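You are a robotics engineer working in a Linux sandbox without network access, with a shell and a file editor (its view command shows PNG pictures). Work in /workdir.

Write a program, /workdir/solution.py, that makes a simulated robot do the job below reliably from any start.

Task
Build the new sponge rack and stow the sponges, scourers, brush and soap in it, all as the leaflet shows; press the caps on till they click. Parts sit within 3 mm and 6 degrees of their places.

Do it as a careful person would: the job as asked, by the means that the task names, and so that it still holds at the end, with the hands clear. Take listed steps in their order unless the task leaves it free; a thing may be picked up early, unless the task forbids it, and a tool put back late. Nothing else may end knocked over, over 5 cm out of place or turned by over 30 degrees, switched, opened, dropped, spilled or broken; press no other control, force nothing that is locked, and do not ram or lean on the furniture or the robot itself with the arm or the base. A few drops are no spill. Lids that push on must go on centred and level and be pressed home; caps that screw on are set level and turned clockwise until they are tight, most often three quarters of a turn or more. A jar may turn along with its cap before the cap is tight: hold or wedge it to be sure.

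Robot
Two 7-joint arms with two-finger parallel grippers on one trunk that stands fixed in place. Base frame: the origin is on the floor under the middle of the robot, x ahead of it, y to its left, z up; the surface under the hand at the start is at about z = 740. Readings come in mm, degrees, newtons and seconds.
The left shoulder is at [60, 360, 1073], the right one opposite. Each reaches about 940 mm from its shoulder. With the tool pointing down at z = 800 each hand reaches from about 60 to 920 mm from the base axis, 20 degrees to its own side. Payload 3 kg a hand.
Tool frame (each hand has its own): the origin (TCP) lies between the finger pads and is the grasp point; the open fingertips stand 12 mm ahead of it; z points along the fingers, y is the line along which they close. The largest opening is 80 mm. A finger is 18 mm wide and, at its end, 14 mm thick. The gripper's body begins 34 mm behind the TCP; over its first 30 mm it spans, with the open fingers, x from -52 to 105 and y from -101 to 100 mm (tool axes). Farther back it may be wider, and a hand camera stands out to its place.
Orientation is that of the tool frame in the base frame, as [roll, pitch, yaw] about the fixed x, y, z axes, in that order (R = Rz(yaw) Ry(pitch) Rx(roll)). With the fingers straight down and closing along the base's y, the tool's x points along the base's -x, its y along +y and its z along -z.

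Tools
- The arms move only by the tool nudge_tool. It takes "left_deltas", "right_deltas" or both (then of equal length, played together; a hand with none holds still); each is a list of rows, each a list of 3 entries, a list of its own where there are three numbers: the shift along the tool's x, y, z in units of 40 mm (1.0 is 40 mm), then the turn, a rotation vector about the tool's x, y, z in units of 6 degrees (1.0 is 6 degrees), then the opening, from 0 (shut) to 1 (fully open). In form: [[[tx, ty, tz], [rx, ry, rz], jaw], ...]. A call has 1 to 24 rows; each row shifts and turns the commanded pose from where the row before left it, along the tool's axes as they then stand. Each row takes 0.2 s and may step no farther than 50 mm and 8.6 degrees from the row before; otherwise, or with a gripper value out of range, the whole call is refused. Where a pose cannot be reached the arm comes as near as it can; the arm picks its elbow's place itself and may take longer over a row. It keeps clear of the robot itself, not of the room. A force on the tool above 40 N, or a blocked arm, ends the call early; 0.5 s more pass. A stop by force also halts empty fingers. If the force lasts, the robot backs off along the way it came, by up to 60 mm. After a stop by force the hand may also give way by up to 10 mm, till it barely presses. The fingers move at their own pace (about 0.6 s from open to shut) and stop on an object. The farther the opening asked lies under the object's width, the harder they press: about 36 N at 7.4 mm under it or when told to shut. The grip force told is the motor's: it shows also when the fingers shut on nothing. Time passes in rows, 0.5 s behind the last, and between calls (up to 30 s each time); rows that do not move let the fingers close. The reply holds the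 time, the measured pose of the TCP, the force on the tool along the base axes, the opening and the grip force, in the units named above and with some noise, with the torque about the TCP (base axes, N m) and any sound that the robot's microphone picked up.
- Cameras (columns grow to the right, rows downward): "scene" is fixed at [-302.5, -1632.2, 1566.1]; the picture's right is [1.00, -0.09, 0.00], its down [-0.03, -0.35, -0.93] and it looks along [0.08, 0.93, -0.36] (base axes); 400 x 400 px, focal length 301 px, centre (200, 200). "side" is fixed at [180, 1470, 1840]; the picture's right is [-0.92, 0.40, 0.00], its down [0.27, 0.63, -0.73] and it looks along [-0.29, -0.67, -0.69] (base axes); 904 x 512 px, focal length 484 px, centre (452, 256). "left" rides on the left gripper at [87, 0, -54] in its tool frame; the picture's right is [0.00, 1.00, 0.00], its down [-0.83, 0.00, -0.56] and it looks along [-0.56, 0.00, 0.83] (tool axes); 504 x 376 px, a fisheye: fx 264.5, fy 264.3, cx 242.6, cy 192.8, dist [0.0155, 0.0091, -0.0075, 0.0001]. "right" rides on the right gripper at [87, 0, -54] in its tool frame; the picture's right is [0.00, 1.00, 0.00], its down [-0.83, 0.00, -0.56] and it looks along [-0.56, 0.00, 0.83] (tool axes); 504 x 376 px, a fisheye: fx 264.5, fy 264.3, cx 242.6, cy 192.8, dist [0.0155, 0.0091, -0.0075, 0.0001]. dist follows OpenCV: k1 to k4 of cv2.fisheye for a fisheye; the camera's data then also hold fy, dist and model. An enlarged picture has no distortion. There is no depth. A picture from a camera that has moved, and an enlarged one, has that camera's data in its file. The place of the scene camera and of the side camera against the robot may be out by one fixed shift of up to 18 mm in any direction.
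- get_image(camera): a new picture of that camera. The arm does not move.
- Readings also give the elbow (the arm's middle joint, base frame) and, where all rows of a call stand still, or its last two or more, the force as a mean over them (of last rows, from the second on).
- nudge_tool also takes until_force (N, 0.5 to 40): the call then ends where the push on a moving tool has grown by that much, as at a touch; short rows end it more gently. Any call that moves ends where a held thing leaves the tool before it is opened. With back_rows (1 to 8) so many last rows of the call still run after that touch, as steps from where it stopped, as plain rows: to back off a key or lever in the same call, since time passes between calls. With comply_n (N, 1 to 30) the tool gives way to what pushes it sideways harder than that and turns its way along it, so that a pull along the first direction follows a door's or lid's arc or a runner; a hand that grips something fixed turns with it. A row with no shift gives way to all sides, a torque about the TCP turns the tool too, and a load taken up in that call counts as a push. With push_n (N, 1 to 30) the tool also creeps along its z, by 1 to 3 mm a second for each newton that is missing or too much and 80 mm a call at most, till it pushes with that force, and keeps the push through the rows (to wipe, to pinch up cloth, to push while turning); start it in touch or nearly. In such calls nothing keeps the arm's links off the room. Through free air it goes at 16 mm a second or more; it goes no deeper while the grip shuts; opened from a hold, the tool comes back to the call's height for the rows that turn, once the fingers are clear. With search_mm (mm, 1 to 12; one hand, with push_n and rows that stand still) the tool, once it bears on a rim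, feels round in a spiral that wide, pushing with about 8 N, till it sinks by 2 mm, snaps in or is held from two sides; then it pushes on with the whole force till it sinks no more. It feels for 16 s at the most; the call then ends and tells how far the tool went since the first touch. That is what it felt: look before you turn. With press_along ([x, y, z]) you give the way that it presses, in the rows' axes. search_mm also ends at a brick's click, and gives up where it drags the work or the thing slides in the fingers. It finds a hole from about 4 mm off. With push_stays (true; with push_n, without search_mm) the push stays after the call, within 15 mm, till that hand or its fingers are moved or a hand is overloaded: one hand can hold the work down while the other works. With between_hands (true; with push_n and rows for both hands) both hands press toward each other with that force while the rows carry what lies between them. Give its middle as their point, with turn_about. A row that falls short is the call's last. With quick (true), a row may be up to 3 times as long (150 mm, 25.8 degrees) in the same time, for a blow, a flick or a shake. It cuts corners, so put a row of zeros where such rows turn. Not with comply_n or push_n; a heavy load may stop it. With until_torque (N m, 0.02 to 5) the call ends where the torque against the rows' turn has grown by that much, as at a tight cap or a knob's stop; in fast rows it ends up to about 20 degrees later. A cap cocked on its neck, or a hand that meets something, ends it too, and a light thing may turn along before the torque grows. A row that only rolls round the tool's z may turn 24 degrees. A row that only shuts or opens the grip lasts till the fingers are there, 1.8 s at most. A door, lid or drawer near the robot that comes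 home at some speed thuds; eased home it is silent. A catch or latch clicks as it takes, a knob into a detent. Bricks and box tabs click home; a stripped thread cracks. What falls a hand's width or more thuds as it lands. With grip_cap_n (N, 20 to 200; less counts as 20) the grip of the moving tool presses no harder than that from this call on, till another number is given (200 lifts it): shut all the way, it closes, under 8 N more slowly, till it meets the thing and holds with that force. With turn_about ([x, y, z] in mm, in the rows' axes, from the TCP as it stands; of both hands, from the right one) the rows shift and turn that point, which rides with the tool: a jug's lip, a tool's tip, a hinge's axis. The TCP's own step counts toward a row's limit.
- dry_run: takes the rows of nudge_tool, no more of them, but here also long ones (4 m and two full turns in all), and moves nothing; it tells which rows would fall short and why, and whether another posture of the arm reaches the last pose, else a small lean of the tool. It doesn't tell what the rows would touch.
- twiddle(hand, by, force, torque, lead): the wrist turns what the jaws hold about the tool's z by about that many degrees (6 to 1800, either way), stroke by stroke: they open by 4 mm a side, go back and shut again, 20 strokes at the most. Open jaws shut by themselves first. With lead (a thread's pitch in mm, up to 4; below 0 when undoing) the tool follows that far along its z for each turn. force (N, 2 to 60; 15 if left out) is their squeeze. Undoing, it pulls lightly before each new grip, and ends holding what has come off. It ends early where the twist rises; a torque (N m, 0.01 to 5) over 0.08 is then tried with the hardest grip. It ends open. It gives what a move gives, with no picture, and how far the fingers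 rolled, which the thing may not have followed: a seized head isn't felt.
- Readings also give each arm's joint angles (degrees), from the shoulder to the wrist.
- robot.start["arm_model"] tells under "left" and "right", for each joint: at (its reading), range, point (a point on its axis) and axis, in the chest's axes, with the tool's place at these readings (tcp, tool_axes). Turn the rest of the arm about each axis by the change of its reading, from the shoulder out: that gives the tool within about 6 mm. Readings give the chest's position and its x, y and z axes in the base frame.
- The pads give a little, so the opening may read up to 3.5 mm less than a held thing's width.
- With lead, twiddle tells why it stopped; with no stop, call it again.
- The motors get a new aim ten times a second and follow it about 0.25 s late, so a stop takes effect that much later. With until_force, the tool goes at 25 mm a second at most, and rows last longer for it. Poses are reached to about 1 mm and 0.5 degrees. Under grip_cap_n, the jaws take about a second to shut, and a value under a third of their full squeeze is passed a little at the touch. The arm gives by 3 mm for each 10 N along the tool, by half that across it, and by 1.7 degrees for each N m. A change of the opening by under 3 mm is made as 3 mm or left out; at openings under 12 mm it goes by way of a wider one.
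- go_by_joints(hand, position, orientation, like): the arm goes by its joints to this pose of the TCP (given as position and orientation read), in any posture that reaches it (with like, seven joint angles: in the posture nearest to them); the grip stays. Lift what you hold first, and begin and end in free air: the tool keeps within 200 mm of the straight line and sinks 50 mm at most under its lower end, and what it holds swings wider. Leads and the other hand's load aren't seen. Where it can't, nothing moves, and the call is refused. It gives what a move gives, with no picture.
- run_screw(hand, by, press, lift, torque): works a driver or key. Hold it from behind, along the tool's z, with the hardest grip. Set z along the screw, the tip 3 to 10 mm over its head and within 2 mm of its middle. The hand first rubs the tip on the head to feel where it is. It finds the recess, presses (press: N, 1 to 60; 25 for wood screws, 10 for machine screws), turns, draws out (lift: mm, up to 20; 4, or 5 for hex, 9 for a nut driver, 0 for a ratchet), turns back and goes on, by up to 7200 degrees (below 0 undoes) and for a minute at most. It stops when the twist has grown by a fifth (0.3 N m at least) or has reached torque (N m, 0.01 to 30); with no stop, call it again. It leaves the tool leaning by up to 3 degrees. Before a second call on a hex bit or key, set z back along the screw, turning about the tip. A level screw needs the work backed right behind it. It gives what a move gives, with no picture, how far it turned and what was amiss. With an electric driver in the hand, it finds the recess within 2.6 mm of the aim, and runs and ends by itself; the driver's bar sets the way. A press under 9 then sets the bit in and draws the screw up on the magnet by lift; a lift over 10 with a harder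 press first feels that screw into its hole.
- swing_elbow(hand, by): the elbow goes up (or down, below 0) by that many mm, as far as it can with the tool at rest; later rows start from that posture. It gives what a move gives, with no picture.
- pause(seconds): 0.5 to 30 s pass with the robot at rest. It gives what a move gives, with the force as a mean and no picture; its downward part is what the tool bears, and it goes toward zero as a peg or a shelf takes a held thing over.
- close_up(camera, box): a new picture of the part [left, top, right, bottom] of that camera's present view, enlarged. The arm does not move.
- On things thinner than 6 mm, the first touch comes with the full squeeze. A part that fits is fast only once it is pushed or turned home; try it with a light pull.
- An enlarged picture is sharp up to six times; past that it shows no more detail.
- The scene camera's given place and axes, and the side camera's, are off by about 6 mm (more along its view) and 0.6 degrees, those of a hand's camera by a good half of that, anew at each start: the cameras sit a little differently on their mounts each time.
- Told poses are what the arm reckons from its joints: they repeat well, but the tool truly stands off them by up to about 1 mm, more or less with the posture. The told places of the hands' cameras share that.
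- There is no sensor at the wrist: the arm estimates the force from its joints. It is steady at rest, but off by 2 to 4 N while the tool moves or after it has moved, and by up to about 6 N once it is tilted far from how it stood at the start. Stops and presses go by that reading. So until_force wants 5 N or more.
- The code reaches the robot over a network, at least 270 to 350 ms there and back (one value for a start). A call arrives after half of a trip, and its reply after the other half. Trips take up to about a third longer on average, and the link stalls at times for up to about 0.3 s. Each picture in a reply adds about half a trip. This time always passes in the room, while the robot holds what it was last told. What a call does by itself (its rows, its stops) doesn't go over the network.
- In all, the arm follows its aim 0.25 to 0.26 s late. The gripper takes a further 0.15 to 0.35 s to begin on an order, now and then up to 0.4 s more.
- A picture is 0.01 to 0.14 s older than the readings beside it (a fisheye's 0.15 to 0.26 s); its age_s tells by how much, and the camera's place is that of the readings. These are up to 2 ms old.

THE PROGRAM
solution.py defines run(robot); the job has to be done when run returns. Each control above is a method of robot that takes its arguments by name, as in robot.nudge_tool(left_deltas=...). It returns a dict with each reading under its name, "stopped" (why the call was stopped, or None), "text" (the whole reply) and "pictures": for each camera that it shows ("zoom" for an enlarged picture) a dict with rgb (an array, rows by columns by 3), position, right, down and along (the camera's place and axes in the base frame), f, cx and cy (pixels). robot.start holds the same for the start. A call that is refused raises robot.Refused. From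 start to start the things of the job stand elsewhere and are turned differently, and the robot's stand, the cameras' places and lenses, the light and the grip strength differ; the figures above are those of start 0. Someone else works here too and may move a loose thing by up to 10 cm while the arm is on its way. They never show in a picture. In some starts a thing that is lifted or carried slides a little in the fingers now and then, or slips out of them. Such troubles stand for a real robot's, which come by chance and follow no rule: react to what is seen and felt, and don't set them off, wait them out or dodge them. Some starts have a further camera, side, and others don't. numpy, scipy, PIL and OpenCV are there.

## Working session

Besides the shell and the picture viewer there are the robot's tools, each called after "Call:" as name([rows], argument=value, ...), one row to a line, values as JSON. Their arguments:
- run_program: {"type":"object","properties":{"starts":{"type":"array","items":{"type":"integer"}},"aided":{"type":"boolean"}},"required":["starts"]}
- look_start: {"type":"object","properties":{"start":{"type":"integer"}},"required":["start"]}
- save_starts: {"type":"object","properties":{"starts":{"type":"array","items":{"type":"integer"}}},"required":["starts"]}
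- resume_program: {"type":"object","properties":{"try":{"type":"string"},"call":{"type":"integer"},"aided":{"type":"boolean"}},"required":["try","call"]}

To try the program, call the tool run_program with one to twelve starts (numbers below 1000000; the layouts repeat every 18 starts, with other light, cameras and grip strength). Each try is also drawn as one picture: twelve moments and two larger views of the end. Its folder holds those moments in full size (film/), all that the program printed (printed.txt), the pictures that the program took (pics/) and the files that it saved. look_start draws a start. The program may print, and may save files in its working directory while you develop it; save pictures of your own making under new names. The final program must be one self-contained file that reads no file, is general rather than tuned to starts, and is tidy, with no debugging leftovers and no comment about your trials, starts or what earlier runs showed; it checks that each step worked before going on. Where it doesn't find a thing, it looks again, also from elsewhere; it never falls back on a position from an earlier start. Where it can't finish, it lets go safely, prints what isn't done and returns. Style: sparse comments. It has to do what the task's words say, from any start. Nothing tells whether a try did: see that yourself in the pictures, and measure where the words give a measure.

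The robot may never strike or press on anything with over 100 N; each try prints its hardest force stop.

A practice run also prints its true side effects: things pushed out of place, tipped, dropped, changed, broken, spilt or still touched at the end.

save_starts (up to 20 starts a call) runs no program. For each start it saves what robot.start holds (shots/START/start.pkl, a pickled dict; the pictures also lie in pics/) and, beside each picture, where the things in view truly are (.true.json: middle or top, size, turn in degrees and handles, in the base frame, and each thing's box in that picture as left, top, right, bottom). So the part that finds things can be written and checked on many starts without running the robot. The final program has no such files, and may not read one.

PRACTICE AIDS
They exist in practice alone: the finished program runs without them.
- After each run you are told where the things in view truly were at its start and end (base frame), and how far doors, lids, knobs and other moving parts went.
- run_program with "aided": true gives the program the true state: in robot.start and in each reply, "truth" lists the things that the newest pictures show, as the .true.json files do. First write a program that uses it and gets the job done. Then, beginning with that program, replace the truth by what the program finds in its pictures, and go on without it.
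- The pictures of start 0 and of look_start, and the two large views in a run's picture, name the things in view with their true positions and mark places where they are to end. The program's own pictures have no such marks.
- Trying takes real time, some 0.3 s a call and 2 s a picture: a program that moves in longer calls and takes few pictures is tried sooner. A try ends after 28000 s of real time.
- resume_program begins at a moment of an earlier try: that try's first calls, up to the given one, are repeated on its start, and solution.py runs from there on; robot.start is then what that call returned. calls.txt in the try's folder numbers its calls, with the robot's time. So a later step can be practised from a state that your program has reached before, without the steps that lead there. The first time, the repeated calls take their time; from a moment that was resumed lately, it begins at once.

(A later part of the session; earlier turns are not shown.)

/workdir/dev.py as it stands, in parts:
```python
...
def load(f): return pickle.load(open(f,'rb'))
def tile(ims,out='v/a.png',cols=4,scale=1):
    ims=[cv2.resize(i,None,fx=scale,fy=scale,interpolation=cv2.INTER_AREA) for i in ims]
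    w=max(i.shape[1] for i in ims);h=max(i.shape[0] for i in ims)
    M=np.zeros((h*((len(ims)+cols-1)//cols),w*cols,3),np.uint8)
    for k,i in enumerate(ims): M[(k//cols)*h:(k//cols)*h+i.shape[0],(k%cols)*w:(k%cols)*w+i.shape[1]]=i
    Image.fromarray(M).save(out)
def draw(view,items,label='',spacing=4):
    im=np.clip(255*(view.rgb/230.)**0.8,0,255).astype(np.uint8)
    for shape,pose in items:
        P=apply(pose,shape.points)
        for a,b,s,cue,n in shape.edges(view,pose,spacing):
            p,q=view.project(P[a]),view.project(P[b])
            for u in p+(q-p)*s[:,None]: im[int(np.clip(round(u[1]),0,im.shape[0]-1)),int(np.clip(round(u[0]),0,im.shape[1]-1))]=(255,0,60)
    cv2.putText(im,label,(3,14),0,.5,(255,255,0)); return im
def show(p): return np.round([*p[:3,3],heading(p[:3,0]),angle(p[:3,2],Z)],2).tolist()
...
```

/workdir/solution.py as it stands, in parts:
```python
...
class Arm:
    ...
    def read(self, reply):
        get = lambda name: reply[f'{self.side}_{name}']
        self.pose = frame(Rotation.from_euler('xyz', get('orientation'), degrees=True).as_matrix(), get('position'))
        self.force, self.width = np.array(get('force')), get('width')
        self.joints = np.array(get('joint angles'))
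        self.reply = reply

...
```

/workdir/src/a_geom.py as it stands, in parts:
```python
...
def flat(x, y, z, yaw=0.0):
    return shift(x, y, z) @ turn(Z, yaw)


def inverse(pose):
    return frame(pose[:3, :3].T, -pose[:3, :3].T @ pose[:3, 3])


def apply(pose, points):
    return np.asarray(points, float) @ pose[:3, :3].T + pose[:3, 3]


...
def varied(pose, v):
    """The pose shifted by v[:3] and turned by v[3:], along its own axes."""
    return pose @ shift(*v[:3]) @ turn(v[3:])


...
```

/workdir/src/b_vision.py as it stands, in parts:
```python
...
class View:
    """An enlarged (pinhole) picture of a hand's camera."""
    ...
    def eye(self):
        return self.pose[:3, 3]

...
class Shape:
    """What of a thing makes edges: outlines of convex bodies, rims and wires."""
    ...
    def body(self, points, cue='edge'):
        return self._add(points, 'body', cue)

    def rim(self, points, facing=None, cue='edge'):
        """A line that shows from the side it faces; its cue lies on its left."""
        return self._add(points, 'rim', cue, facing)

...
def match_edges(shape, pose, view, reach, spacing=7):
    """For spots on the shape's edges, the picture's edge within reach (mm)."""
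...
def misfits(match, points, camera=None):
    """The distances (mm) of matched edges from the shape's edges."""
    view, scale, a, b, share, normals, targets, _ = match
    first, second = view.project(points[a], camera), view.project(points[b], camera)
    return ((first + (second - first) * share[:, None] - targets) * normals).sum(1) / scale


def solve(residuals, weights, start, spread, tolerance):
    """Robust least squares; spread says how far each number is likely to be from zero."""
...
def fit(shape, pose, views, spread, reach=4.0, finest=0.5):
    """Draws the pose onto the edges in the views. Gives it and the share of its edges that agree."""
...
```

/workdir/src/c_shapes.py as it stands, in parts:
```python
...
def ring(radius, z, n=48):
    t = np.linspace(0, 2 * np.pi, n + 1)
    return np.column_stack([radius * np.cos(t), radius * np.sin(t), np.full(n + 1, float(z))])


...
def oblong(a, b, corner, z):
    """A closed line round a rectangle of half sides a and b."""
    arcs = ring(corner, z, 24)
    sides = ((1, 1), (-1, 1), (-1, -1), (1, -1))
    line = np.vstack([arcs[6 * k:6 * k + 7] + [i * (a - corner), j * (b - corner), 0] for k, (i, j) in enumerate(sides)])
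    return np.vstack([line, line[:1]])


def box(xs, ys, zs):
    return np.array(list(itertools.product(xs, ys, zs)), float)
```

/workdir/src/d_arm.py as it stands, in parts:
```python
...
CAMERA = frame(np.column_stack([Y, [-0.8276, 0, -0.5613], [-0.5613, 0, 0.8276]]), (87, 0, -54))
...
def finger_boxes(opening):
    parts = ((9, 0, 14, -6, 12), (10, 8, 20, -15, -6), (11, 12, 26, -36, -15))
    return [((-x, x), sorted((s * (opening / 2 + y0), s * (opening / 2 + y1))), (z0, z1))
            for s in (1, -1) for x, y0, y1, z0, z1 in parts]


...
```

```bash
cd /workdir; cat ex/e1.py; cat tr.py; python tr.py | head -40; ls runs/009_start0 runs/007_start0 runs/005_start0 shots/0
```

```text
import pickle
def run(robot):
    L,R=Arm(robot,'left'),Arm(robot,'right')
    S=Space([]); b=np.array([t for t in robot.start['truth'] if t['name']=='rack base'][0]['centre'])
    def goto(a,g):
        r=S.route(a,a.aim,a.joints,g,80)
        if r is None: print('no route'); return False
        a.go(*r[0]); print(a.side[0],np.round(r[1]-a.joints).astype(int).tolist(),a.joints.round().astype(int).tolist(),np.round(gap(a.pose,g),1)); return True
    out=[]
    for a,o in((L,R),(R,L)):
        goto(o,tool_down((340,o.sign*600,1100),o.sign*40))
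        for yaw,el,d in((0,90,400),(-70,60,330),(70,60,330),(0,55,300),(a.sign*-130,75,300),(a.sign*-30,85,280),(a.sign*-90,90,300)):
            T=tool_down((0,0,0),yaw,90-el-34.15); c=T@CAMERA
            T[:3,3]=b-c[:3,2]*d-c[:3,3]
            if goto(a,T):
                a.rest()
                for xs in((-150,0),(0,150)):
                    v=a.look(b+box((-55,55),xs,(0,10)))
                    if v: v.mount=None; out.append((a.side,'base',v.__dict__))
        for w in(80,20):
            a.grip(w); v=a.look(apply(a.pose,box((-9,9),(-w/2-26,w/2+26),(-25,12)))); out.append((a.side,a.width,v.__dict__))
        a.grip(80)
    pickle.dump(out,open('cal.pkl','wb'))
    r=robot.dry_run(right_deltas=[[[0,1,0],[0,0,0],1],[[0,0,0],[0,0,40],1],[[10,0,0],[0,0,0],1]]); print(list(r)); print(r['text'])
    r=robot.dry_run(right_deltas=[[[0,0,-1],[0,0,0],1]]); print(r['text'])
import json,glob,sys,pickle
for s in range(18):
    things={}
    d=pickle.load(open(f'shots/{s}/start.pkl','rb'))
    print('==',s, d['left_position'], d['right_position'], d['chest position'], list(d['pictures']))
    for f in glob.glob(f'shots/{s}/pics/*.true.json'):
        for t in json.load(open(f))['things']:
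            things[(t['name'],tuple(t['centre']))]=t
    for k in sorted(things):
        t=things[k]
        print('  ',t['name'],t['centre'],t['size'],t['yaw'],t['tilt'],t['foot_top_z'], {a:b for a,b in t.items() if a not in('name','centre','size','yaw','tilt','foot_top_z','box')} or '')
== 0 [613.3, 289.0, 1011.1] [596.0, -272.0, 1034.6] [0.0, 0.1, 1073.0] ['scene', 'right', 'left', 'side']
   blue dish sponge [540.0, -100.0, 761.0] [87.0, 53.0, 22.0] -93.0 0 [750.0, 772.0] 
   brush basket [458.0, 589.0, 764.0] [287.0, 95.0, 30.0] -164.0 7 [739.0, 790.0] 
   drip pan [357.0, 83.0, 758.0] [220.0, 84.0, 16.0] 89.0 0 [750.0, 766.0] 
   green dish sponge [540.0, -220.0, 764.0] [87.0, 53.0, 28.0] -92.0 0 [750.0, 778.0] 
   pot brush [326.0, -251.0, 773.0] [42.0, 42.0, 56.0] 157.0 18 [738.0, 808.0] 
   rack base [569.0, 144.0, 753.0] [300.0, 110.0, 27.0] -86.0 0 [740.0, 767.0] 
   red dish sponge [450.0, -220.0, 762.0] [87.0, 53.0, 24.0] -88.0 0 [750.0, 774.0] 
   short post [456.0, 105.0, 786.0] [16.0, 16.0, 72.0] -90.0 0 [750.0, 822.0] 
   short post [456.0, 195.0, 786.0] [16.0, 16.0, 72.0] -90.0 0 [750.0, 822.0] 
   soap dispenser [688.0, -190.0, 791.0] [42.0, 42.0, 103.0] 93.0 0 [740.0, 843.0] 
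   sponge basket [481.0, 395.0, 765.0] [287.0, 95.0, 30.0] -3.0 0 [750.0, 780.0] 
   tall post [456.0, 45.0, 804.0] [16.0, 16.0, 108.0] -90.0 0 [750.0, 858.0] 
   tall post [456.0, 255.0, 804.0] [16.0, 16.0, 108.0] -90.0 0 [750.0, 858.0] 
   wire scourer [622.0, -66.0, 767.0] [44.0, 44.0, 34.0] -147.0 0 [750.0, 784.0] 
   wire scourer [715.0, -111.0, 757.0] [44.0, 44.0, 34.0] -147.0 0 [740.0, 774.0] 
   yellow dish sponge [450.0, -100.0, 764.0] [87.0, 53.0, 28.0] -87.0 0 [750.0, 778.0] 
== 1 [626.5, 295.7, 994.9] [495.8, -231.1, 1018.9] [0.1, 0.1, 1072.8] ['scene', 'right', 'left', 'side']
   blue dish sponge [490.0, -150.0, 761.0] [87.0, 53.0, 22.0] -93.0 0 [750.0, 772.0] 
   brush basket [422.0, 541.0, 765.0] [287.0, 95.0, 30.0] 169.0 0 [750.0, 780.0] 
   drip pan [331.0, 99.0, 758.0] [220.0, 84.0, 16.0] -90.0 0 [750.0, 766.0] 
   green dish sponge [490.0, -270.0, 764.0] [87.0, 53.0, 28.0] -92.0 0 [750.0, 778.0] 
   pot brush [276.0, -269.0, 773.0] [42.0, 42.0, 56.0] -90.0 19 [740.0, 806.0] 
   rack base [525.0, 100.0, 753.0] [300.0, 110.0, 27.0] -90.0 0 [740.0, 767.0] 
   red dish sponge [410.0, -316.0, 762.0] [87.0, 53.0, 24.0] -101.0 0 [750.0, 774.0] 
   short post [405.0, 53.0, 786.0] [16.0, 16.0, 72.0] -90.0 0 [750.0, 822.0] 
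   short post [405.0, 143.0, 786.0] [16.0, 16.0, 72.0] -90.0 0 [750.0, 822.0] 
   soap dispenser [639.0, -189.0, 791.0] [42.0, 42.0, 103.0] 172.0 0 [740.0, 843.0] 
   sponge basket [446.0, 371.0, 765.0] [287.0, 95.0, 30.0] 7.0 0 [750.0, 780.0] 
   tall post [405.0, -7.0, 804.0] [16.0, 16.0, 108.0] -90.0 0 [750.0, 858.0] 
   tall post [406.0, 203.0, 804.0] [16.0, 16.0, 108.0] -90.0 0 [750.0, 858.0] 
   wire scourer [607.0, -122.0, 767.0] [44.0, 44.0, 34.0] -176.0 0 [750.0, 784.0] 
   wire scourer [674.0, -278.0, 757.0] [44.0, 44.0, 34.0] -97.0 0 [740.0, 774.0] 
   yellow dish sponge [400.0, -150.0, 764.0] [87.0, 53.0, 28.0] -87.0 0 [750.0, 778.0] 
== 2 [482.0, 241.9, 987.8] [605.0, -280.1, 997.7] [0.1, -0.0, 1073.1] ['scene', 'right', 'left', 'side']
   blue dish sponge [540.0, -100.0, 761.0] [87.0, 53.0, 22.0] -93.0 0 [750.0, 772.0] 
   brush basket [507.0, 592.0, 764.0] [287.0, 95.0, 30.0] 2.0 10 [740.0, 788.0] 
   drip pan [382.0, 150.0, 758.0] [220.0, 84.0, 16.0] -90.0 0 [750.0, 766.0] 
   green dish sponge [518.0, -205.0, 764.0] [87.0, 53.0, 28.0] 33.0 0 [750.0, 778.0] 
   pot brush [323.0, -266.0, 773.0] [42.0, 42.0, 56.0] 117.0 17 [738.0, 808.0] 
runs/005_start0:
base.pkl
base.png
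baseL.pkl
baseL.png
baseR.pkl
baseR.png
bb.pkl
bb.png
brush.pkl
brush.png
calls.txt
cap1.pkl
cap1.png
cap2.pkl
cap2.png
film
film.png
l0.pkl
l0.png
l1.pkl
l1.png
pan.pkl
pan.png
pics
posts.pkl
posts.png
postsL.pkl
postsL.png
postsR.pkl
postsR.png
printed.txt
r1.pkl
r1.png
sb.pkl
sb.png
sb1.pkl
sb1.png
sb2.pkl
sb2.png
sbs.pkl
sbs.png
sbs1.pkl
sbs1.png
sbs2.pkl
sbs2.png
scour.pkl
scour.png
soap.pkl
soap.png
sockL.pkl
sockL.png
solution.py
sponge.pkl
sponge.png

runs/007_start0:
calls.txt
cap1.pkl
cap1.png
cap2.pkl
cap2.png
f0.pkl
f0.png
f1.pkl
f1.png
film
film.png
g0.pkl
g0.png
g1.pkl
g1.png
g2.pkl
g2.png
g3.pkl
g3.png
g4.pkl
g4.png
pics
printed.txt
scour.pkl
scour.png
so.pkl
so.png
soap.pkl
soap.png
solution.py
sp.pkl
sp.png
sp2.pkl
sp2.png
tp.pkl
tp.png
tp2.pkl
tp2.png

runs/009_start0:
cal.pkl
calls.txt
film
film.png
pics
printed.txt
solution.py

shots/0:
pics
start.pklTraceback (most recent call last):
  File "/workdir/tr.py", line 11, in <module>
    print('  ',t['name'],t['centre'],t['size'],t['yaw'],t['tilt'],t['foot_top_z'], {a:b for a,b in t.items() if a not in('name','centre','size','yaw','tilt','foot_top_z','box')} or '')
    ~~~~~^^^^^^^^^^^^^^^^^^^^^^^^^^^^^^^^^^^^^^^^^^^^^^^^^^^^^^^^^^^^^^^^^^^^^^^^^^^^^^^^^^^^^^^^^^^^^^^^^^^^^^^^^^^^^^^^^^^^^^^^^^^^^^^^^^^^^^^^^^^^^^^^^^^^^^^^^^^^^^^^^^^^^^^^^^^^^^^
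BrokenPipeError: [Errno 32] Broken pipe
```

View /workdir/start0/pics/000_side.png

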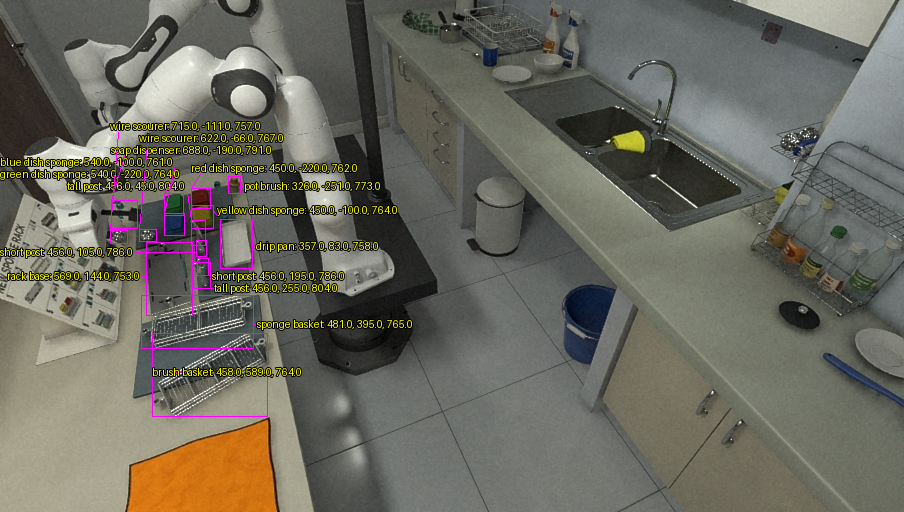

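```bash
cd /workdir; cat > /tmp/a.py <<'E'
exec(open('dev.py').read())
ims=[]
for s in (0,2,4):
    for n in 'R1 R2 L1 L2'.split():
        p=load(f'runs/006_start{s}/{n}.pkl'); ims.append(p['rgb']); 
        if s==0: print(n,p['rgb'].shape,p['f'],p['position'],p['along'],p['cx'],p['cy'])
tile(ims)
E
python /tmp/a.py; cat runs/006_start0/solution.py | tail -30; cat runs/009_start0/printed.txt; python - <<'E'
import json
print(open('/workdir/shots/0/pics/000_right.true.json').read()[:1500])
E
```

```text
R1 (504, 504, 3) 355.3 [ 608.  -175.6 1198.8] [ 4.0e-04  1.7e-03 -1.0e+00] 252.1 359.5
R2 (504, 504, 3) 386.7 [ 508.7 -254.4 1199.1] [ 5.0e-04  1.3e-03 -1.0e+00] 173.5 305.2
L1 (504, 504, 3) 395.4 [ 549.7  143.7 1148.2] [ 9.0e-04  3.1e-03 -1.0e+00] 252.1 351.8
L2 (504, 504, 3) 359.7 [ 568.5  544.1 1198.7] [ 2.6e-03 -8.0e-04 -1.0e+00] 276.9 339.7
        for k in range(0,n,24):
            s.r=r=s.robot.nudge_tool(**{h+'_deltas':rows[k:k+24]},**kw)
            if r['stopped']: break
        if getattr(s,"verbose",True): print(h,np.round(p,1),'->',r[h+'_position'],r[h+'_orientation'],r['stopped'],r[h+'_force'],r[h+'_width'],r['time_s'],r[h+'_joint angles'])
        return r
    def cam(s,h):
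        p,R=s.pose(h); c=dict(s.lens[h])
        c['position']=p+R@[87,0,-54]; c['right']=R@[0,1,0]; c['down']=R@[-.8276,0,-.5613]; c['along']=R@[-.5613,0,.8276]
        return c
    def look(s,h,target,dist,yaw=0,elev=90):
        R=Rd(yaw,90-elev-34.15)
        al=R@[-.5613,0,.8276]
        return s.move(h,np.array(target)-al*dist-R@[87,0,-54],R)
    def zoom(s,h,P,rad,name=None):
        c=s.cam(h); u=project(c,P)[0]; r=rad*c['f']/np.linalg.norm(np.array(P)-c['position'])
        return s.zbox(h,[u[0]-r,u[1]-r,u[0]+r,u[1]+r],name)
    def zbox(s,h,box,name=None):
        z=s.robot.close_up(camera=h,box=[int(np.clip(round(b),0,m)) for b,m in zip(box,(504,376,504,376))])['pictures']['zoom']
        if name: pickle.dump(z,open(name+'.pkl','wb')); Image.fromarray(z['rgb']).save(name+'.png')
        return z
def run(robot):
    x=X(robot); x.verbose=False
    b=np.array([t for t in robot.start['truth'] if t['name']=='rack base'][0]['centre']); b[2]=750
    def shot(h,n,P,r):
        pickle.dump(robot.get_image(camera=h)['pictures'][h],open(n+'_w.pkl','wb'))
        x.zoom(h,P,r,n)
    x.look('left',b+[0,400,0],450); shot('left','L2',b+[-70,380,0],240)
    x.look('right',b+[40,-320,0],450); shot('right','R1',b+[-50,-320,0],240)
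    x.look('right',b+[-60,-400,0],450); x.zoom('right',b+[-100,-340,0],230,'R2')
    x.look('left',b+[-20,0,0],400); shot('left','L1',b+[-90,0,0],200)
r [0, 0, 0, 0, 0, 0, 0] [-22, -35, -17, 146, -10, 68, 8] [1.  0.3]
l [0, 0, 1, 0, 0, 0, 0] [12, 31, 8, 74, 7, 107, 20] [0.9 0.1]
l [2, 0, -2, 0, 0, 0, 0] [7, 0, 10, 133, -4, 50, -50] [0.3 0.3]
l [0, 0, 0, 0, 0, 0, 0] [20, 9, 11, 122, 3, 48, 98] [1.1 0.2]
l [-1, 0, 1, 0, 0, 0, 0] [16, -2, 11, 141, 0, 39, 27] [0.3 0.2]
l [2, 0, -2, 0, 0, 0, 0] [12, 8, 13, 127, -30, 44, -83] [0.6 0.2]
l [1, 0, -2, 0, 1, 0, 0] [19, 31, 6, 91, -6, 87, -3] [0.8 0.4]
l [2, 0, -2, 0, 1, 0, 0] [24, 23, 12, 105, -32, 78, -40] [0.7 0.3]
l [0, 0, 1, 0, 0, 0, 0] [-22, -35, -16, 146, -10, 68, 8] [1.2 0.5]
no route
no route
r [-1, 0, 1, 0, 0, 0, 0] [27, 24, 17, 99, -10, 61, -22] [0.9 0.2]
r [-4, 0, 4, 0, -2, 0, 1] [42, 27, 8, 101, -6, 52, 54] [0.8 0.4]
r [5, -1, -7, 1, 4, -2, -2] [33, 40, 21, 79, -34, 71, -67] [1.1 0.2]
no route
no route
['stopped', 'text', 'right hand would fall short', 'truth', 'pictures']
right hand would fall short: row 3 (row 3: joint 2, 7 at its end (1 is at the shoulder); short by 398.0 mm and 3.0 degrees; no clear posture reaches the last pose from here)
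every row is in reach
{"time_s": 0.0, "things": [{"name": "rack base", "centre": [569.0, 144.0, 753.0], "size": [300.0, 110.0, 27.0], "yaw": -86.0, "tilt": 0, "foot_top_z": [740.0, 767.0], "box": [397, 46, 536, 153]}, {"name": "drip pan", "centre": [357.0, 83.0, 758.0], "size": [220.0, 84.0, 16.0], "yaw": 89.0, "tilt": 0, "foot_top_z": [750.0, 766.0], "box": [390, -89, 518, 29]}, {"name": "sponge basket", "centre": [481.0, 395.0, 765.0], "size": [287.0, 95.0, 30.0], "yaw": -3.0, "tilt": 0, "foot_top_z": [750.0, 780.0], "box": [519, 89, 547, 156]}, {"name": "brush basket", "centre": [458.0, 589.0, 764.0], "size": [287.0, 95.0, 30.0], "yaw": -164.0, "tilt": 7, "foot_top_z": [739.0, 790.0]}, {"name": "short post", "centre": [456.0, 195.0, 786.0], "size": [16.0, 16.0, 72.0], "yaw": -90.0, "tilt": 0, "foot_top_z": [750.0, 822.0], "box": [508, 45, 532, 72]}, {"name": "tall post", "centre": [456.0, 255.0, 804.0], "size": [16.0, 16.0, 108.0], "yaw": -90.0, "tilt": 0, "foot_top_z": [750.0, 858.0], "box": [526, 62, 532, 72]}, {"name": "short post", "centre": [456.0, 105.0, 786.0], "size": [16.0, 16.0, 72.0], "yaw": -90.0, "tilt": 0, "foot_top_z": [750.0, 822.0], "box": [477, 27, 519, 64]}, {"name": "tall post", "centre": [456.0, 45.0, 804.0], "size": [16.0, 16.0, 108.0], "yaw": -90.0, "tilt": 0, "foot_top_z": [750.0, 858.0], "box": [448, 8, 518, 64]}, {"name": "yellow dish sponge", "centre": [450.0, -100.0, 764.0], "size": [87.0, 53.0, 28.0], "yaw": -87.0, "tilt": 0, "foot_top_z": [750.0, 778.0], "box": [33
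```

View /workdir/v/a.png

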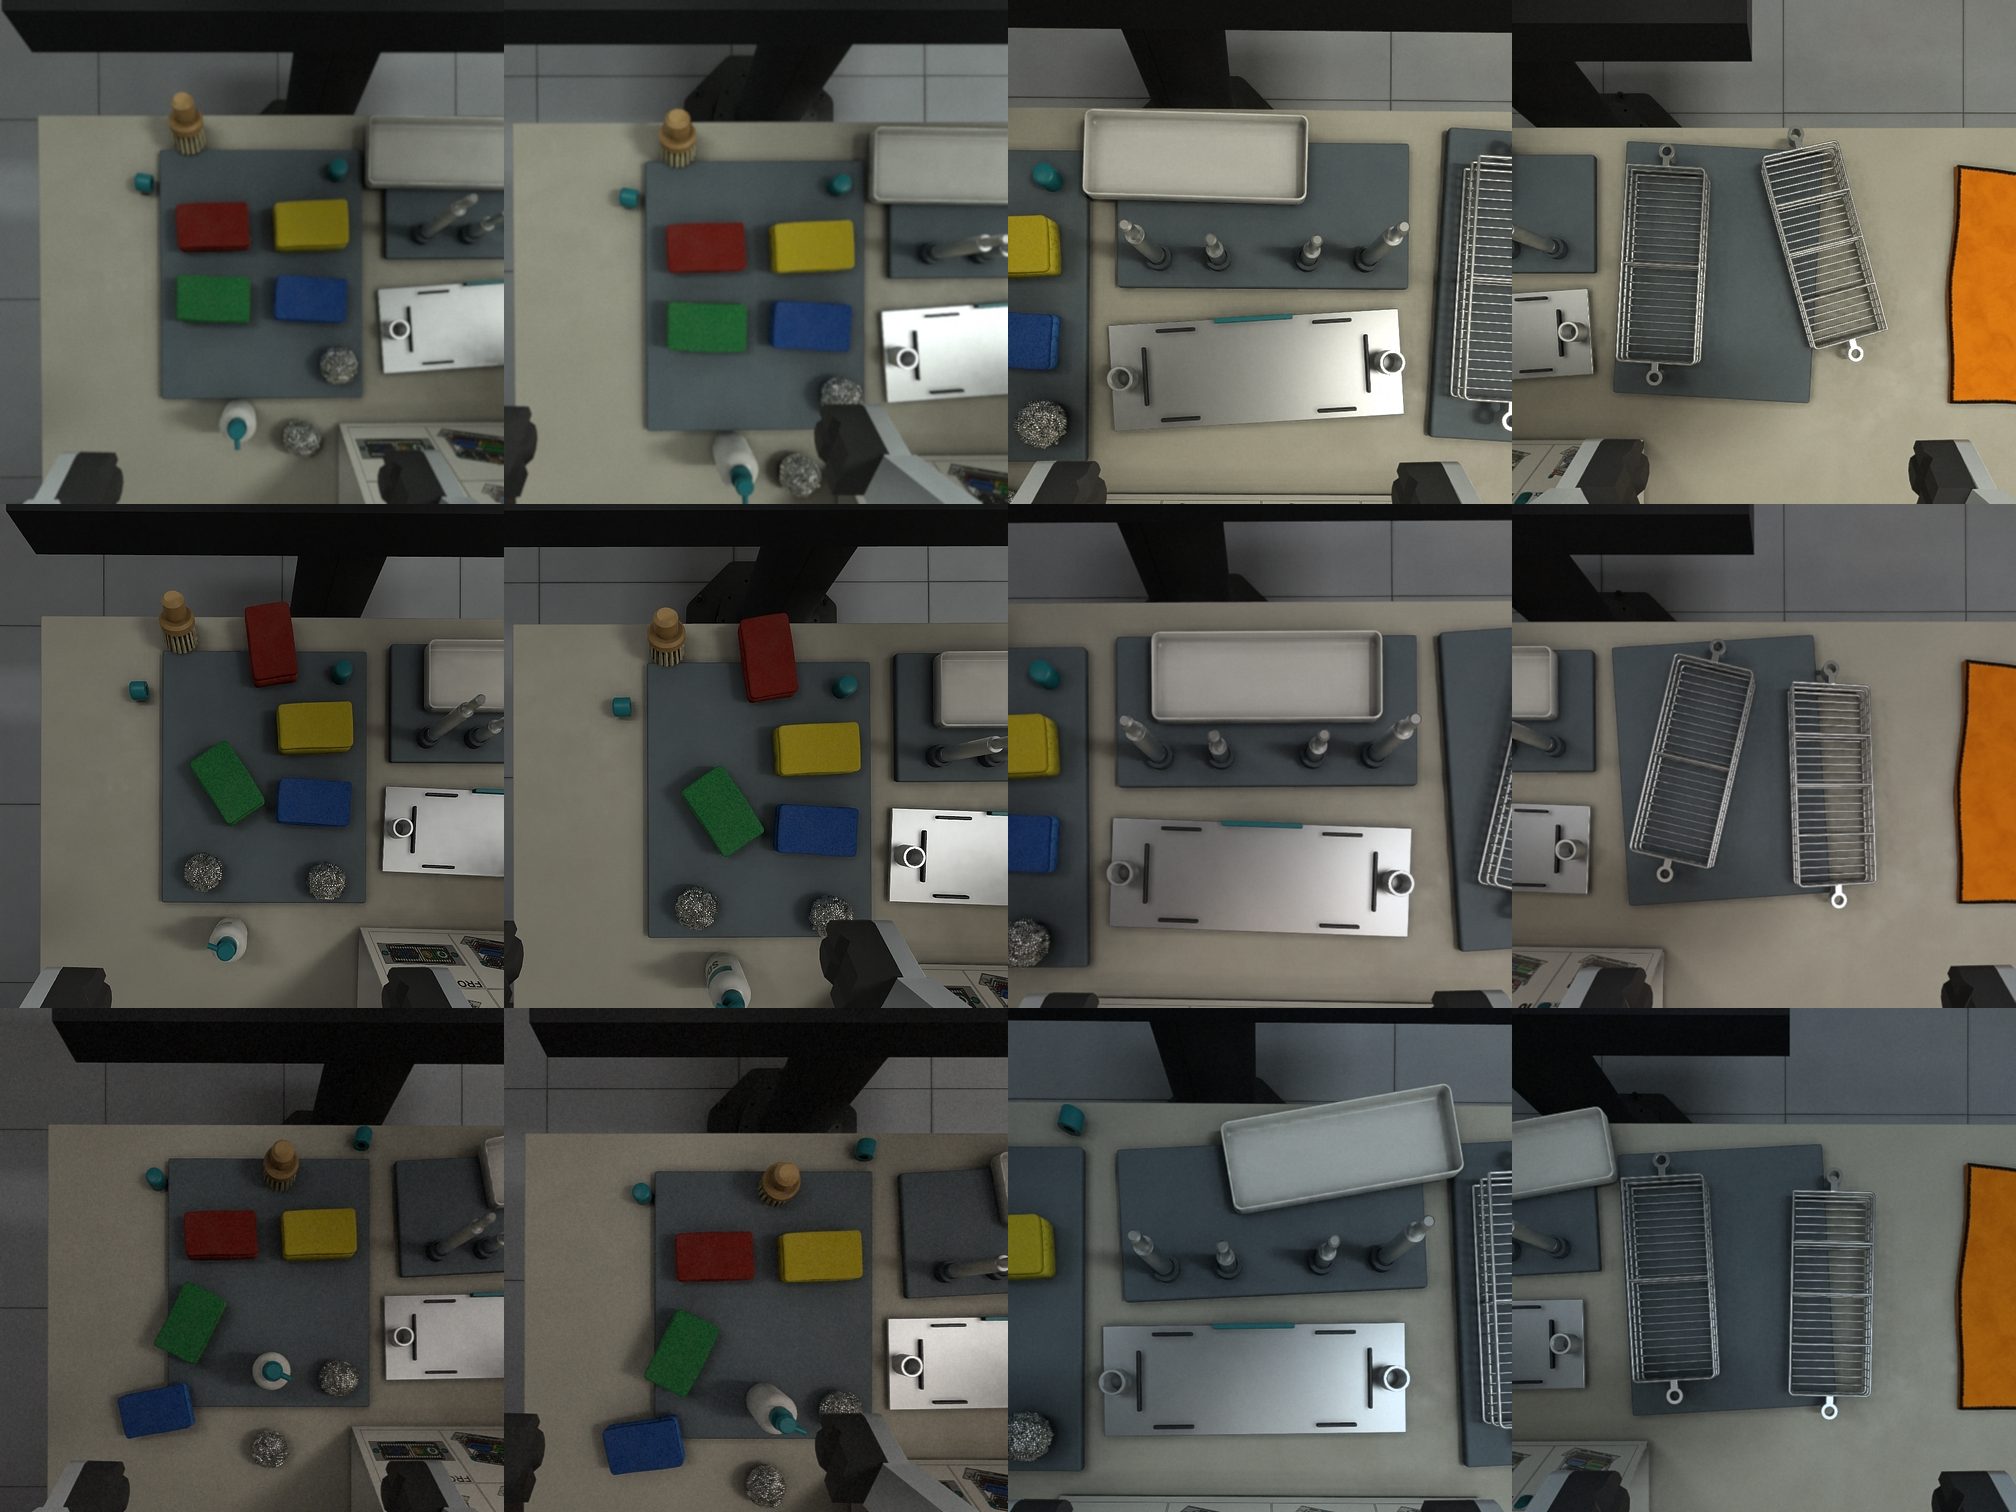

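```bash
cd /workdir; cat > t3.py <<'E'
exec(open('dev.py').read())
def rib(cx,cy,a,b,z0,z1): return np.vstack([oblong(a,b,.8,z0),oblong(a,b,.8,z1-.8),oblong(a-.7,b-.7,.3,z1)])+[cx,cy,0]
def base_shape():
    s=Shape()
    for i in(1,-1):
        s.body(rib(i*114,0,1.7,30,7,13),'dark')
        for j in(1,-1): s.body(rib(i*80,j*45.8,20,1.7,7,13),'dark')
        for r in (12.5,10.3): s.rim(ring(r,27)+[i*134,0,0],Z)
        s.rim(ring(8.5,25.2)+[i*134,0,0],Z)
    s.body(box((-40,40),(-55,-49.5),(7,13.7)),'teal')
    s.rim(oblong(150,55,.3,7),Z)
    return s
def views(run,side,M,kind='base'):
    out=[]
    for s,k,d in load(f'runs/{run}/cal.pkl'):
        if s==side and (k==kind or (kind!='base' and k!='base')):
            v=View.__new__(View); v.__dict__.update(d); v.mount=M; v.k=k; out.append(v)
    return out
def calib(V,p0,sp,focal=False):
    s=base_shape(); v=np.zeros(13); M=V[0].mount
    f0=[w.f for w in V]
    for near in (8,8,6,5,4,3,2,1.5,1,.7,.5,.4,.4):
        M[:]=varied(np.eye(4),v[6:12])
        for w,f in zip(V,f0): w.f=f*(1+v[12]/100)
        ms=[(m,f) for m,f in ((match_edges(s,varied(p0,v[:6]),w,near,6),f) for w,f in zip(V,f0)) if m]
        W=np.concatenate([m[-1] for m,f in ms])
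        def res(u):
            P=apply(varied(p0,u[:6]),s.points); o=[]
            for m,f in ms:
                m[0].f=f*(1+u[12]/100); o.append(misfits(m,P,m[0].told@varied(np.eye(4),u[6:12])))
            return np.concatenate(o)
        v=solve(res,W,v,sp+[1 if focal else 0],near/2)
    r=res(v); M[:]=varied(np.eye(4),v[6:12]); p=varied(p0,v[:6])
    print('base',show(p),'mount',v[6:].round(2),'rms',np.sqrt(np.average(np.minimum(r,.6)**2,weights=W)).round(3),'inl',np.mean(W*(abs(r)<.4)).round(2))
    print('   per view',[tuple((fit(s,p,[w],[5,5,0,0,0,.3],2,.4)[0]-p)[:2,3].round(1).tolist()) for w in V[::2]])
    return p
if __name__=='__main__':
  for run,st in(('009_start0',0),('009_start13',13)):
    t=[t for f in glob.glob(f'shots/{st}/pics/*.true.json') for t in json.load(open(f))['things'] if t['name']=='rack base'][0]; print(t['centre'],t['yaw'])
    for side in('left','right'):
        for sp,fo in (([5,5,0,0,0,2,4,4,4,.5,.5,.5],False),([5,5,0,0,0,2,4,4,4,.5,.5,.5],True),([5,5,2,0,0,2,4,4,4,.5,.5,.5],True)):
            V=views(run,side,np.eye(4)); print(side,len(V),end=' ')
            p=calib(V,flat(*t['centre'][:2],740,t['yaw']),sp,fo)
E
time python t3.py
```

```text
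[569.0, 144.0, 753.0] -86.0
left 14 base [568.84, 144.58, 740.0, -86.13, 0.0] mount [ 3.39  0.15 -7.18 -0.03  0.04 -0.28  0.  ] rms 0.389 inl 0.59
   per view [(0.0, 0.2), (-0.3, -0.2), (-0.0, -0.1), (0.0, -0.1), (-0.0, -0.2), (-0.2, 0.1), (0.1, -0.1)]
left 14 base [568.82, 144.56, 740.0, -86.14, 0.0] mount [ 3.3   0.2  -4.51 -0.01  0.05 -0.28 -0.87] rms 0.39 inl 0.59
   per view [(-0.1, -0.0), (-0.2, -0.6), (-0.0, -0.0), (0.1, -0.1), (-0.0, -0.2), (-0.2, 0.2), (0.1, 0.0)]
left 14 base [568.82, 144.56, 740.1, -86.14, 0.0] mount [ 3.26  0.26 -4.4  -0.01  0.06 -0.27 -0.93] rms 0.39 inl 0.59
   per view [(-0.1, -0.1), (-0.2, -0.6), (-0.0, -0.0), (0.1, -0.1), (-0.0, -0.2), (-0.2, 0.2), (0.1, 0.0)]
right 6 base [568.54, 143.57, 740.0, -86.19, 0.0] mount [-0.74  2.34 -9.23 -0.55  0.28  0.16  0.  ] rms 0.398 inl 0.51
   per view [(0.6, 0.1), (0.1, -0.5), (-0.0, -0.1)]
right 6 base [568.56, 143.6, 740.0, -86.28, 0.0] mount [-0.53  2.99 -5.51 -0.42  0.24  0.22 -1.27] rms 0.393 inl 0.51
   per view [(0.5, 0.1), (0.1, -0.6), (-0.0, -0.2)]
right 6 base [568.65, 143.58, 739.54, -86.31, 0.0] mount [-0.56  2.86 -5.34 -0.41  0.23  0.24 -1.2 ] rms 0.395 inl 0.52
   per view [(0.5, 0.1), (0.1, -0.6), (-0.0, -0.2)]
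[630.0, 113.0, 753.0] -89.0
left 12 base [630.14, 113.11, 740.0, -88.94, 0.0] mount [ 1.04 -3.03 -9.98 -0.35  0.08 -0.18  0.  ] rms 0.395 inl 0.55
   per view [(-0.2, 0.1), (-0.3, -0.0), (-0.0, -0.2), (0.0, -0.1), (-0.0, -0.1), (-0.1, -0.0)]
left 12 base [630.16, 113.13, 740.0, -88.98, 0.0] mount [ 1.27 -2.66 -6.58 -0.27  0.04 -0.15 -1.1 ] rms 0.391 inl 0.55
   per view [(-0.2, -0.2), (-0.1, -0.0), (-0.0, -0.2), (0.0, -0.1), (-0.0, -0.0), (-0.1, 0.1)]
left 12 base [630.14, 113.1, 740.25, -88.96, 0.0] mount [ 1.13 -2.51 -6.64 -0.26  0.06 -0.15 -1.17] rms 0.391 inl 0.55
   per view [(-0.2, -0.1), (-0.1, -0.0), (-0.1, -0.1), (0.0, -0.1), (0.0, -0.0), (-0.1, 0.0)]
right 6 base [629.82, 113.32, 740.0, -88.71, 0.0] mount [ 0.26  2.82 -3.95 -0.26 -0.25 -0.26  0.  ] rms 0.385 inl 0.6
   per view [(0.0, -0.1), (-0.0, -0.1), (0.0, -0.0)]
right 6 base [629.81, 113.31, 740.0, -88.7, 0.0] mount [ 0.29  3.05 -2.51 -0.22 -0.26 -0.28 -0.49] rms 0.381 inl 0.61
   per view [(0.1, -0.1), (-0.0, -0.1), (0.0, -0.0)]
right 6 base [629.94, 113.28, 739.25, -88.72, 0.0] mount [ 0.21  2.85 -2.02 -0.19 -0.26 -0.25 -0.45] rms 0.379 inl 0.61
   per view [(0.1, -0.0), (-0.0, -0.1), (0.0, -0.1)]
real	0m12.418s
user	0m12.227s
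sys	0m0.267s
```

```bash
cd /workdir; cat > /tmp/a.py <<'E'
exec(open('t3.py').read().split("if __name__")[0])
ims=[]
for run,side,m in(('009_start0','left',[3.39,0.15,-7.18,-0.03,0.04,-0.28]),('009_start0','right',[-0.74,2.34,-9.23,-0.55,0.28,0.16]),('009_start13','left',[ 1.04,-3.03,-9.98,-0.35,0.08,-0.18]),('009_start13','right',[ 0.26,2.82,-3.95,-0.26,-0.25,-0.26])):
    for v in views(run,side,varied(np.eye(4),m),'f'):
        s=Shape()
        for xs,ys,zs in finger_boxes(v.k)[::3]: s.body(box(xs,ys,zs))
        ims.append(draw(v,[(s,v.told@inverse(CAMERA))],f'{side} {v.k}')); print(v.rgb.shape,v.f)
tile(ims)
E
python /tmp/a.py
```

```text
(504, 504, 3) 202.5
(504, 504, 3) 365.5
(504, 504, 3) 202.5
(504, 504, 3) 365.5
(504, 504, 3) 202.5
(504, 504, 3) 365.5
(504, 504, 3) 202.5
(504, 504, 3) 365.5
```

View /workdir/v/a.png

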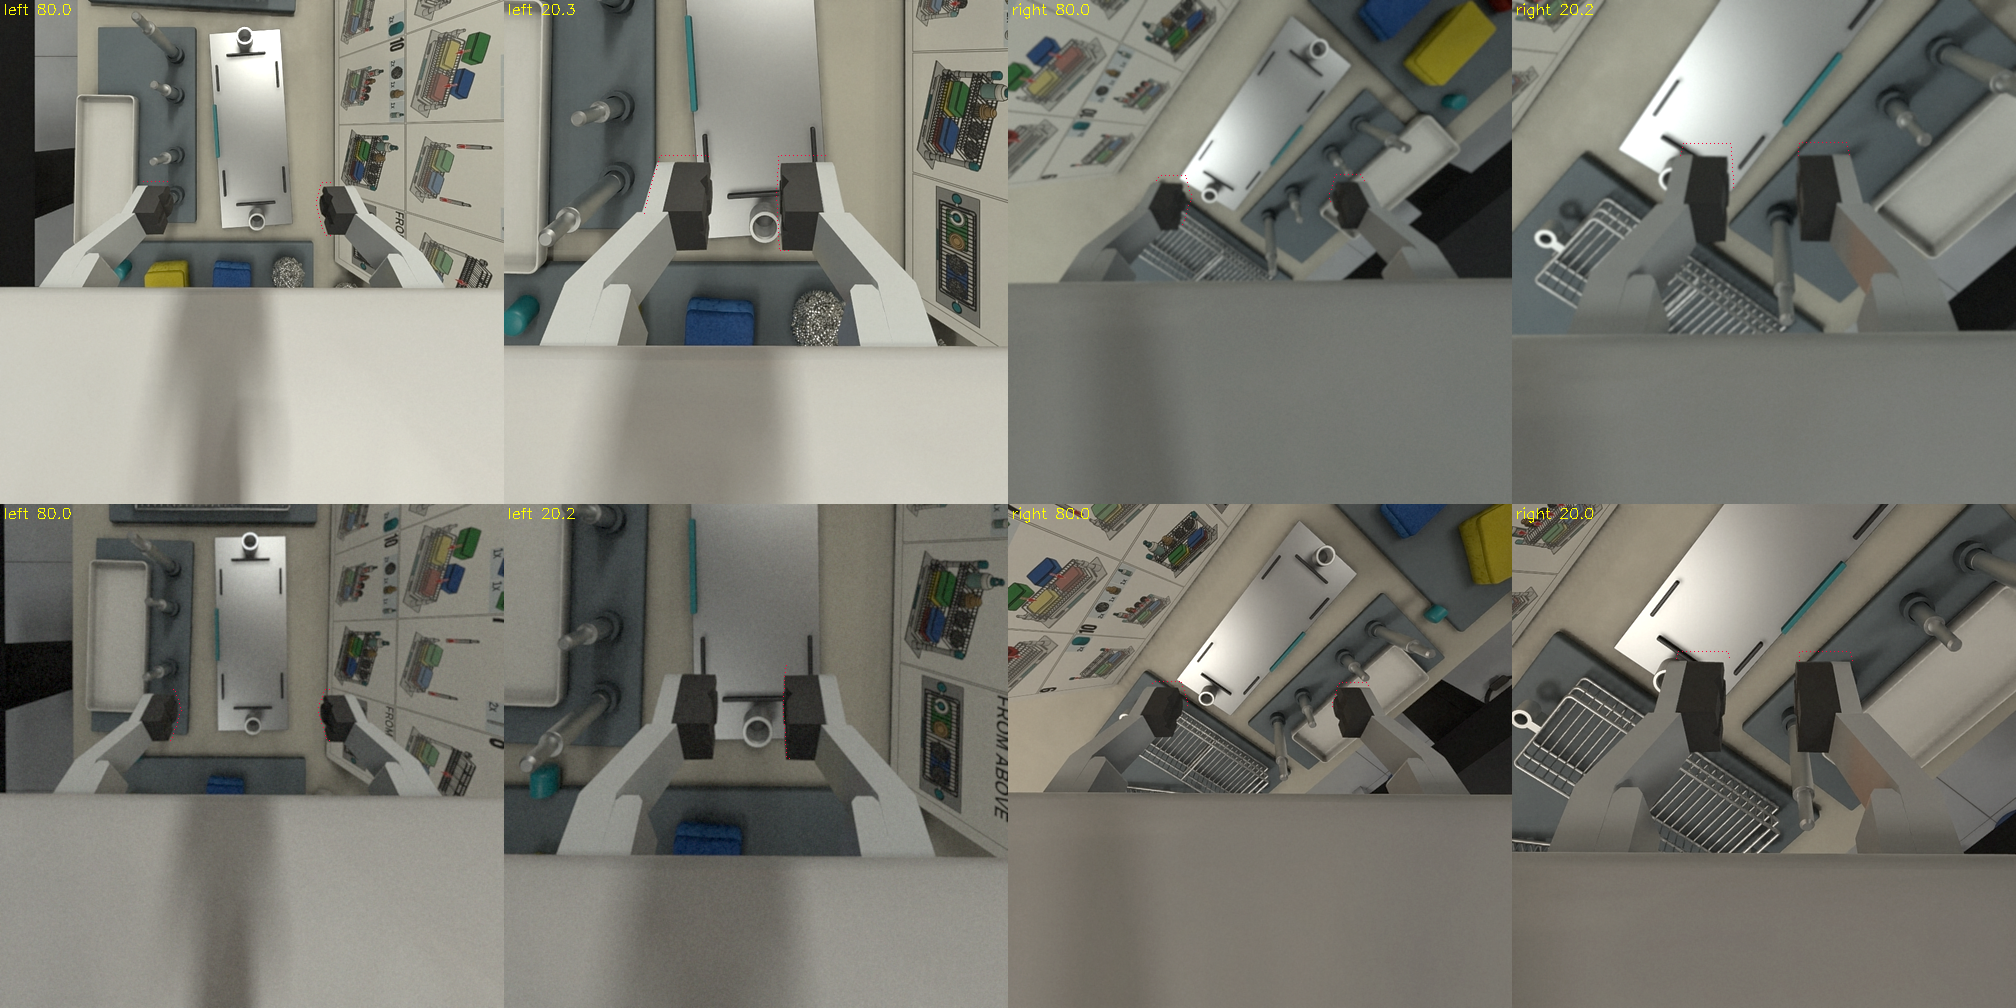

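```bash
cd /workdir; cat > /tmp/a.py <<'E'
exec(open('t3.py').read().split("if __name__")[0])
ims=[]
for run,side in(('009_start0','left'),('009_start13','right')):
    for v in views(run,side,np.eye(4),'f')[1:]:
        im=np.clip(255*(v.rgb[130:280,140:370]/200.)**0.6,0,255).astype(np.uint8); ims.append(cv2.resize(im,None,fx=4,fy=4,interpolation=cv2.INTER_CUBIC))
for n in 'f0 f1 g0 g1'.split(): 
    p=load(f'runs/007_start0/{n}.pkl'); ims.append(np.clip(255*(p['rgb']/220.)**0.7,0,255).astype(np.uint8))
tile(ims,cols=2)
E
python /tmp/a.py
```

```text
(no output)
```

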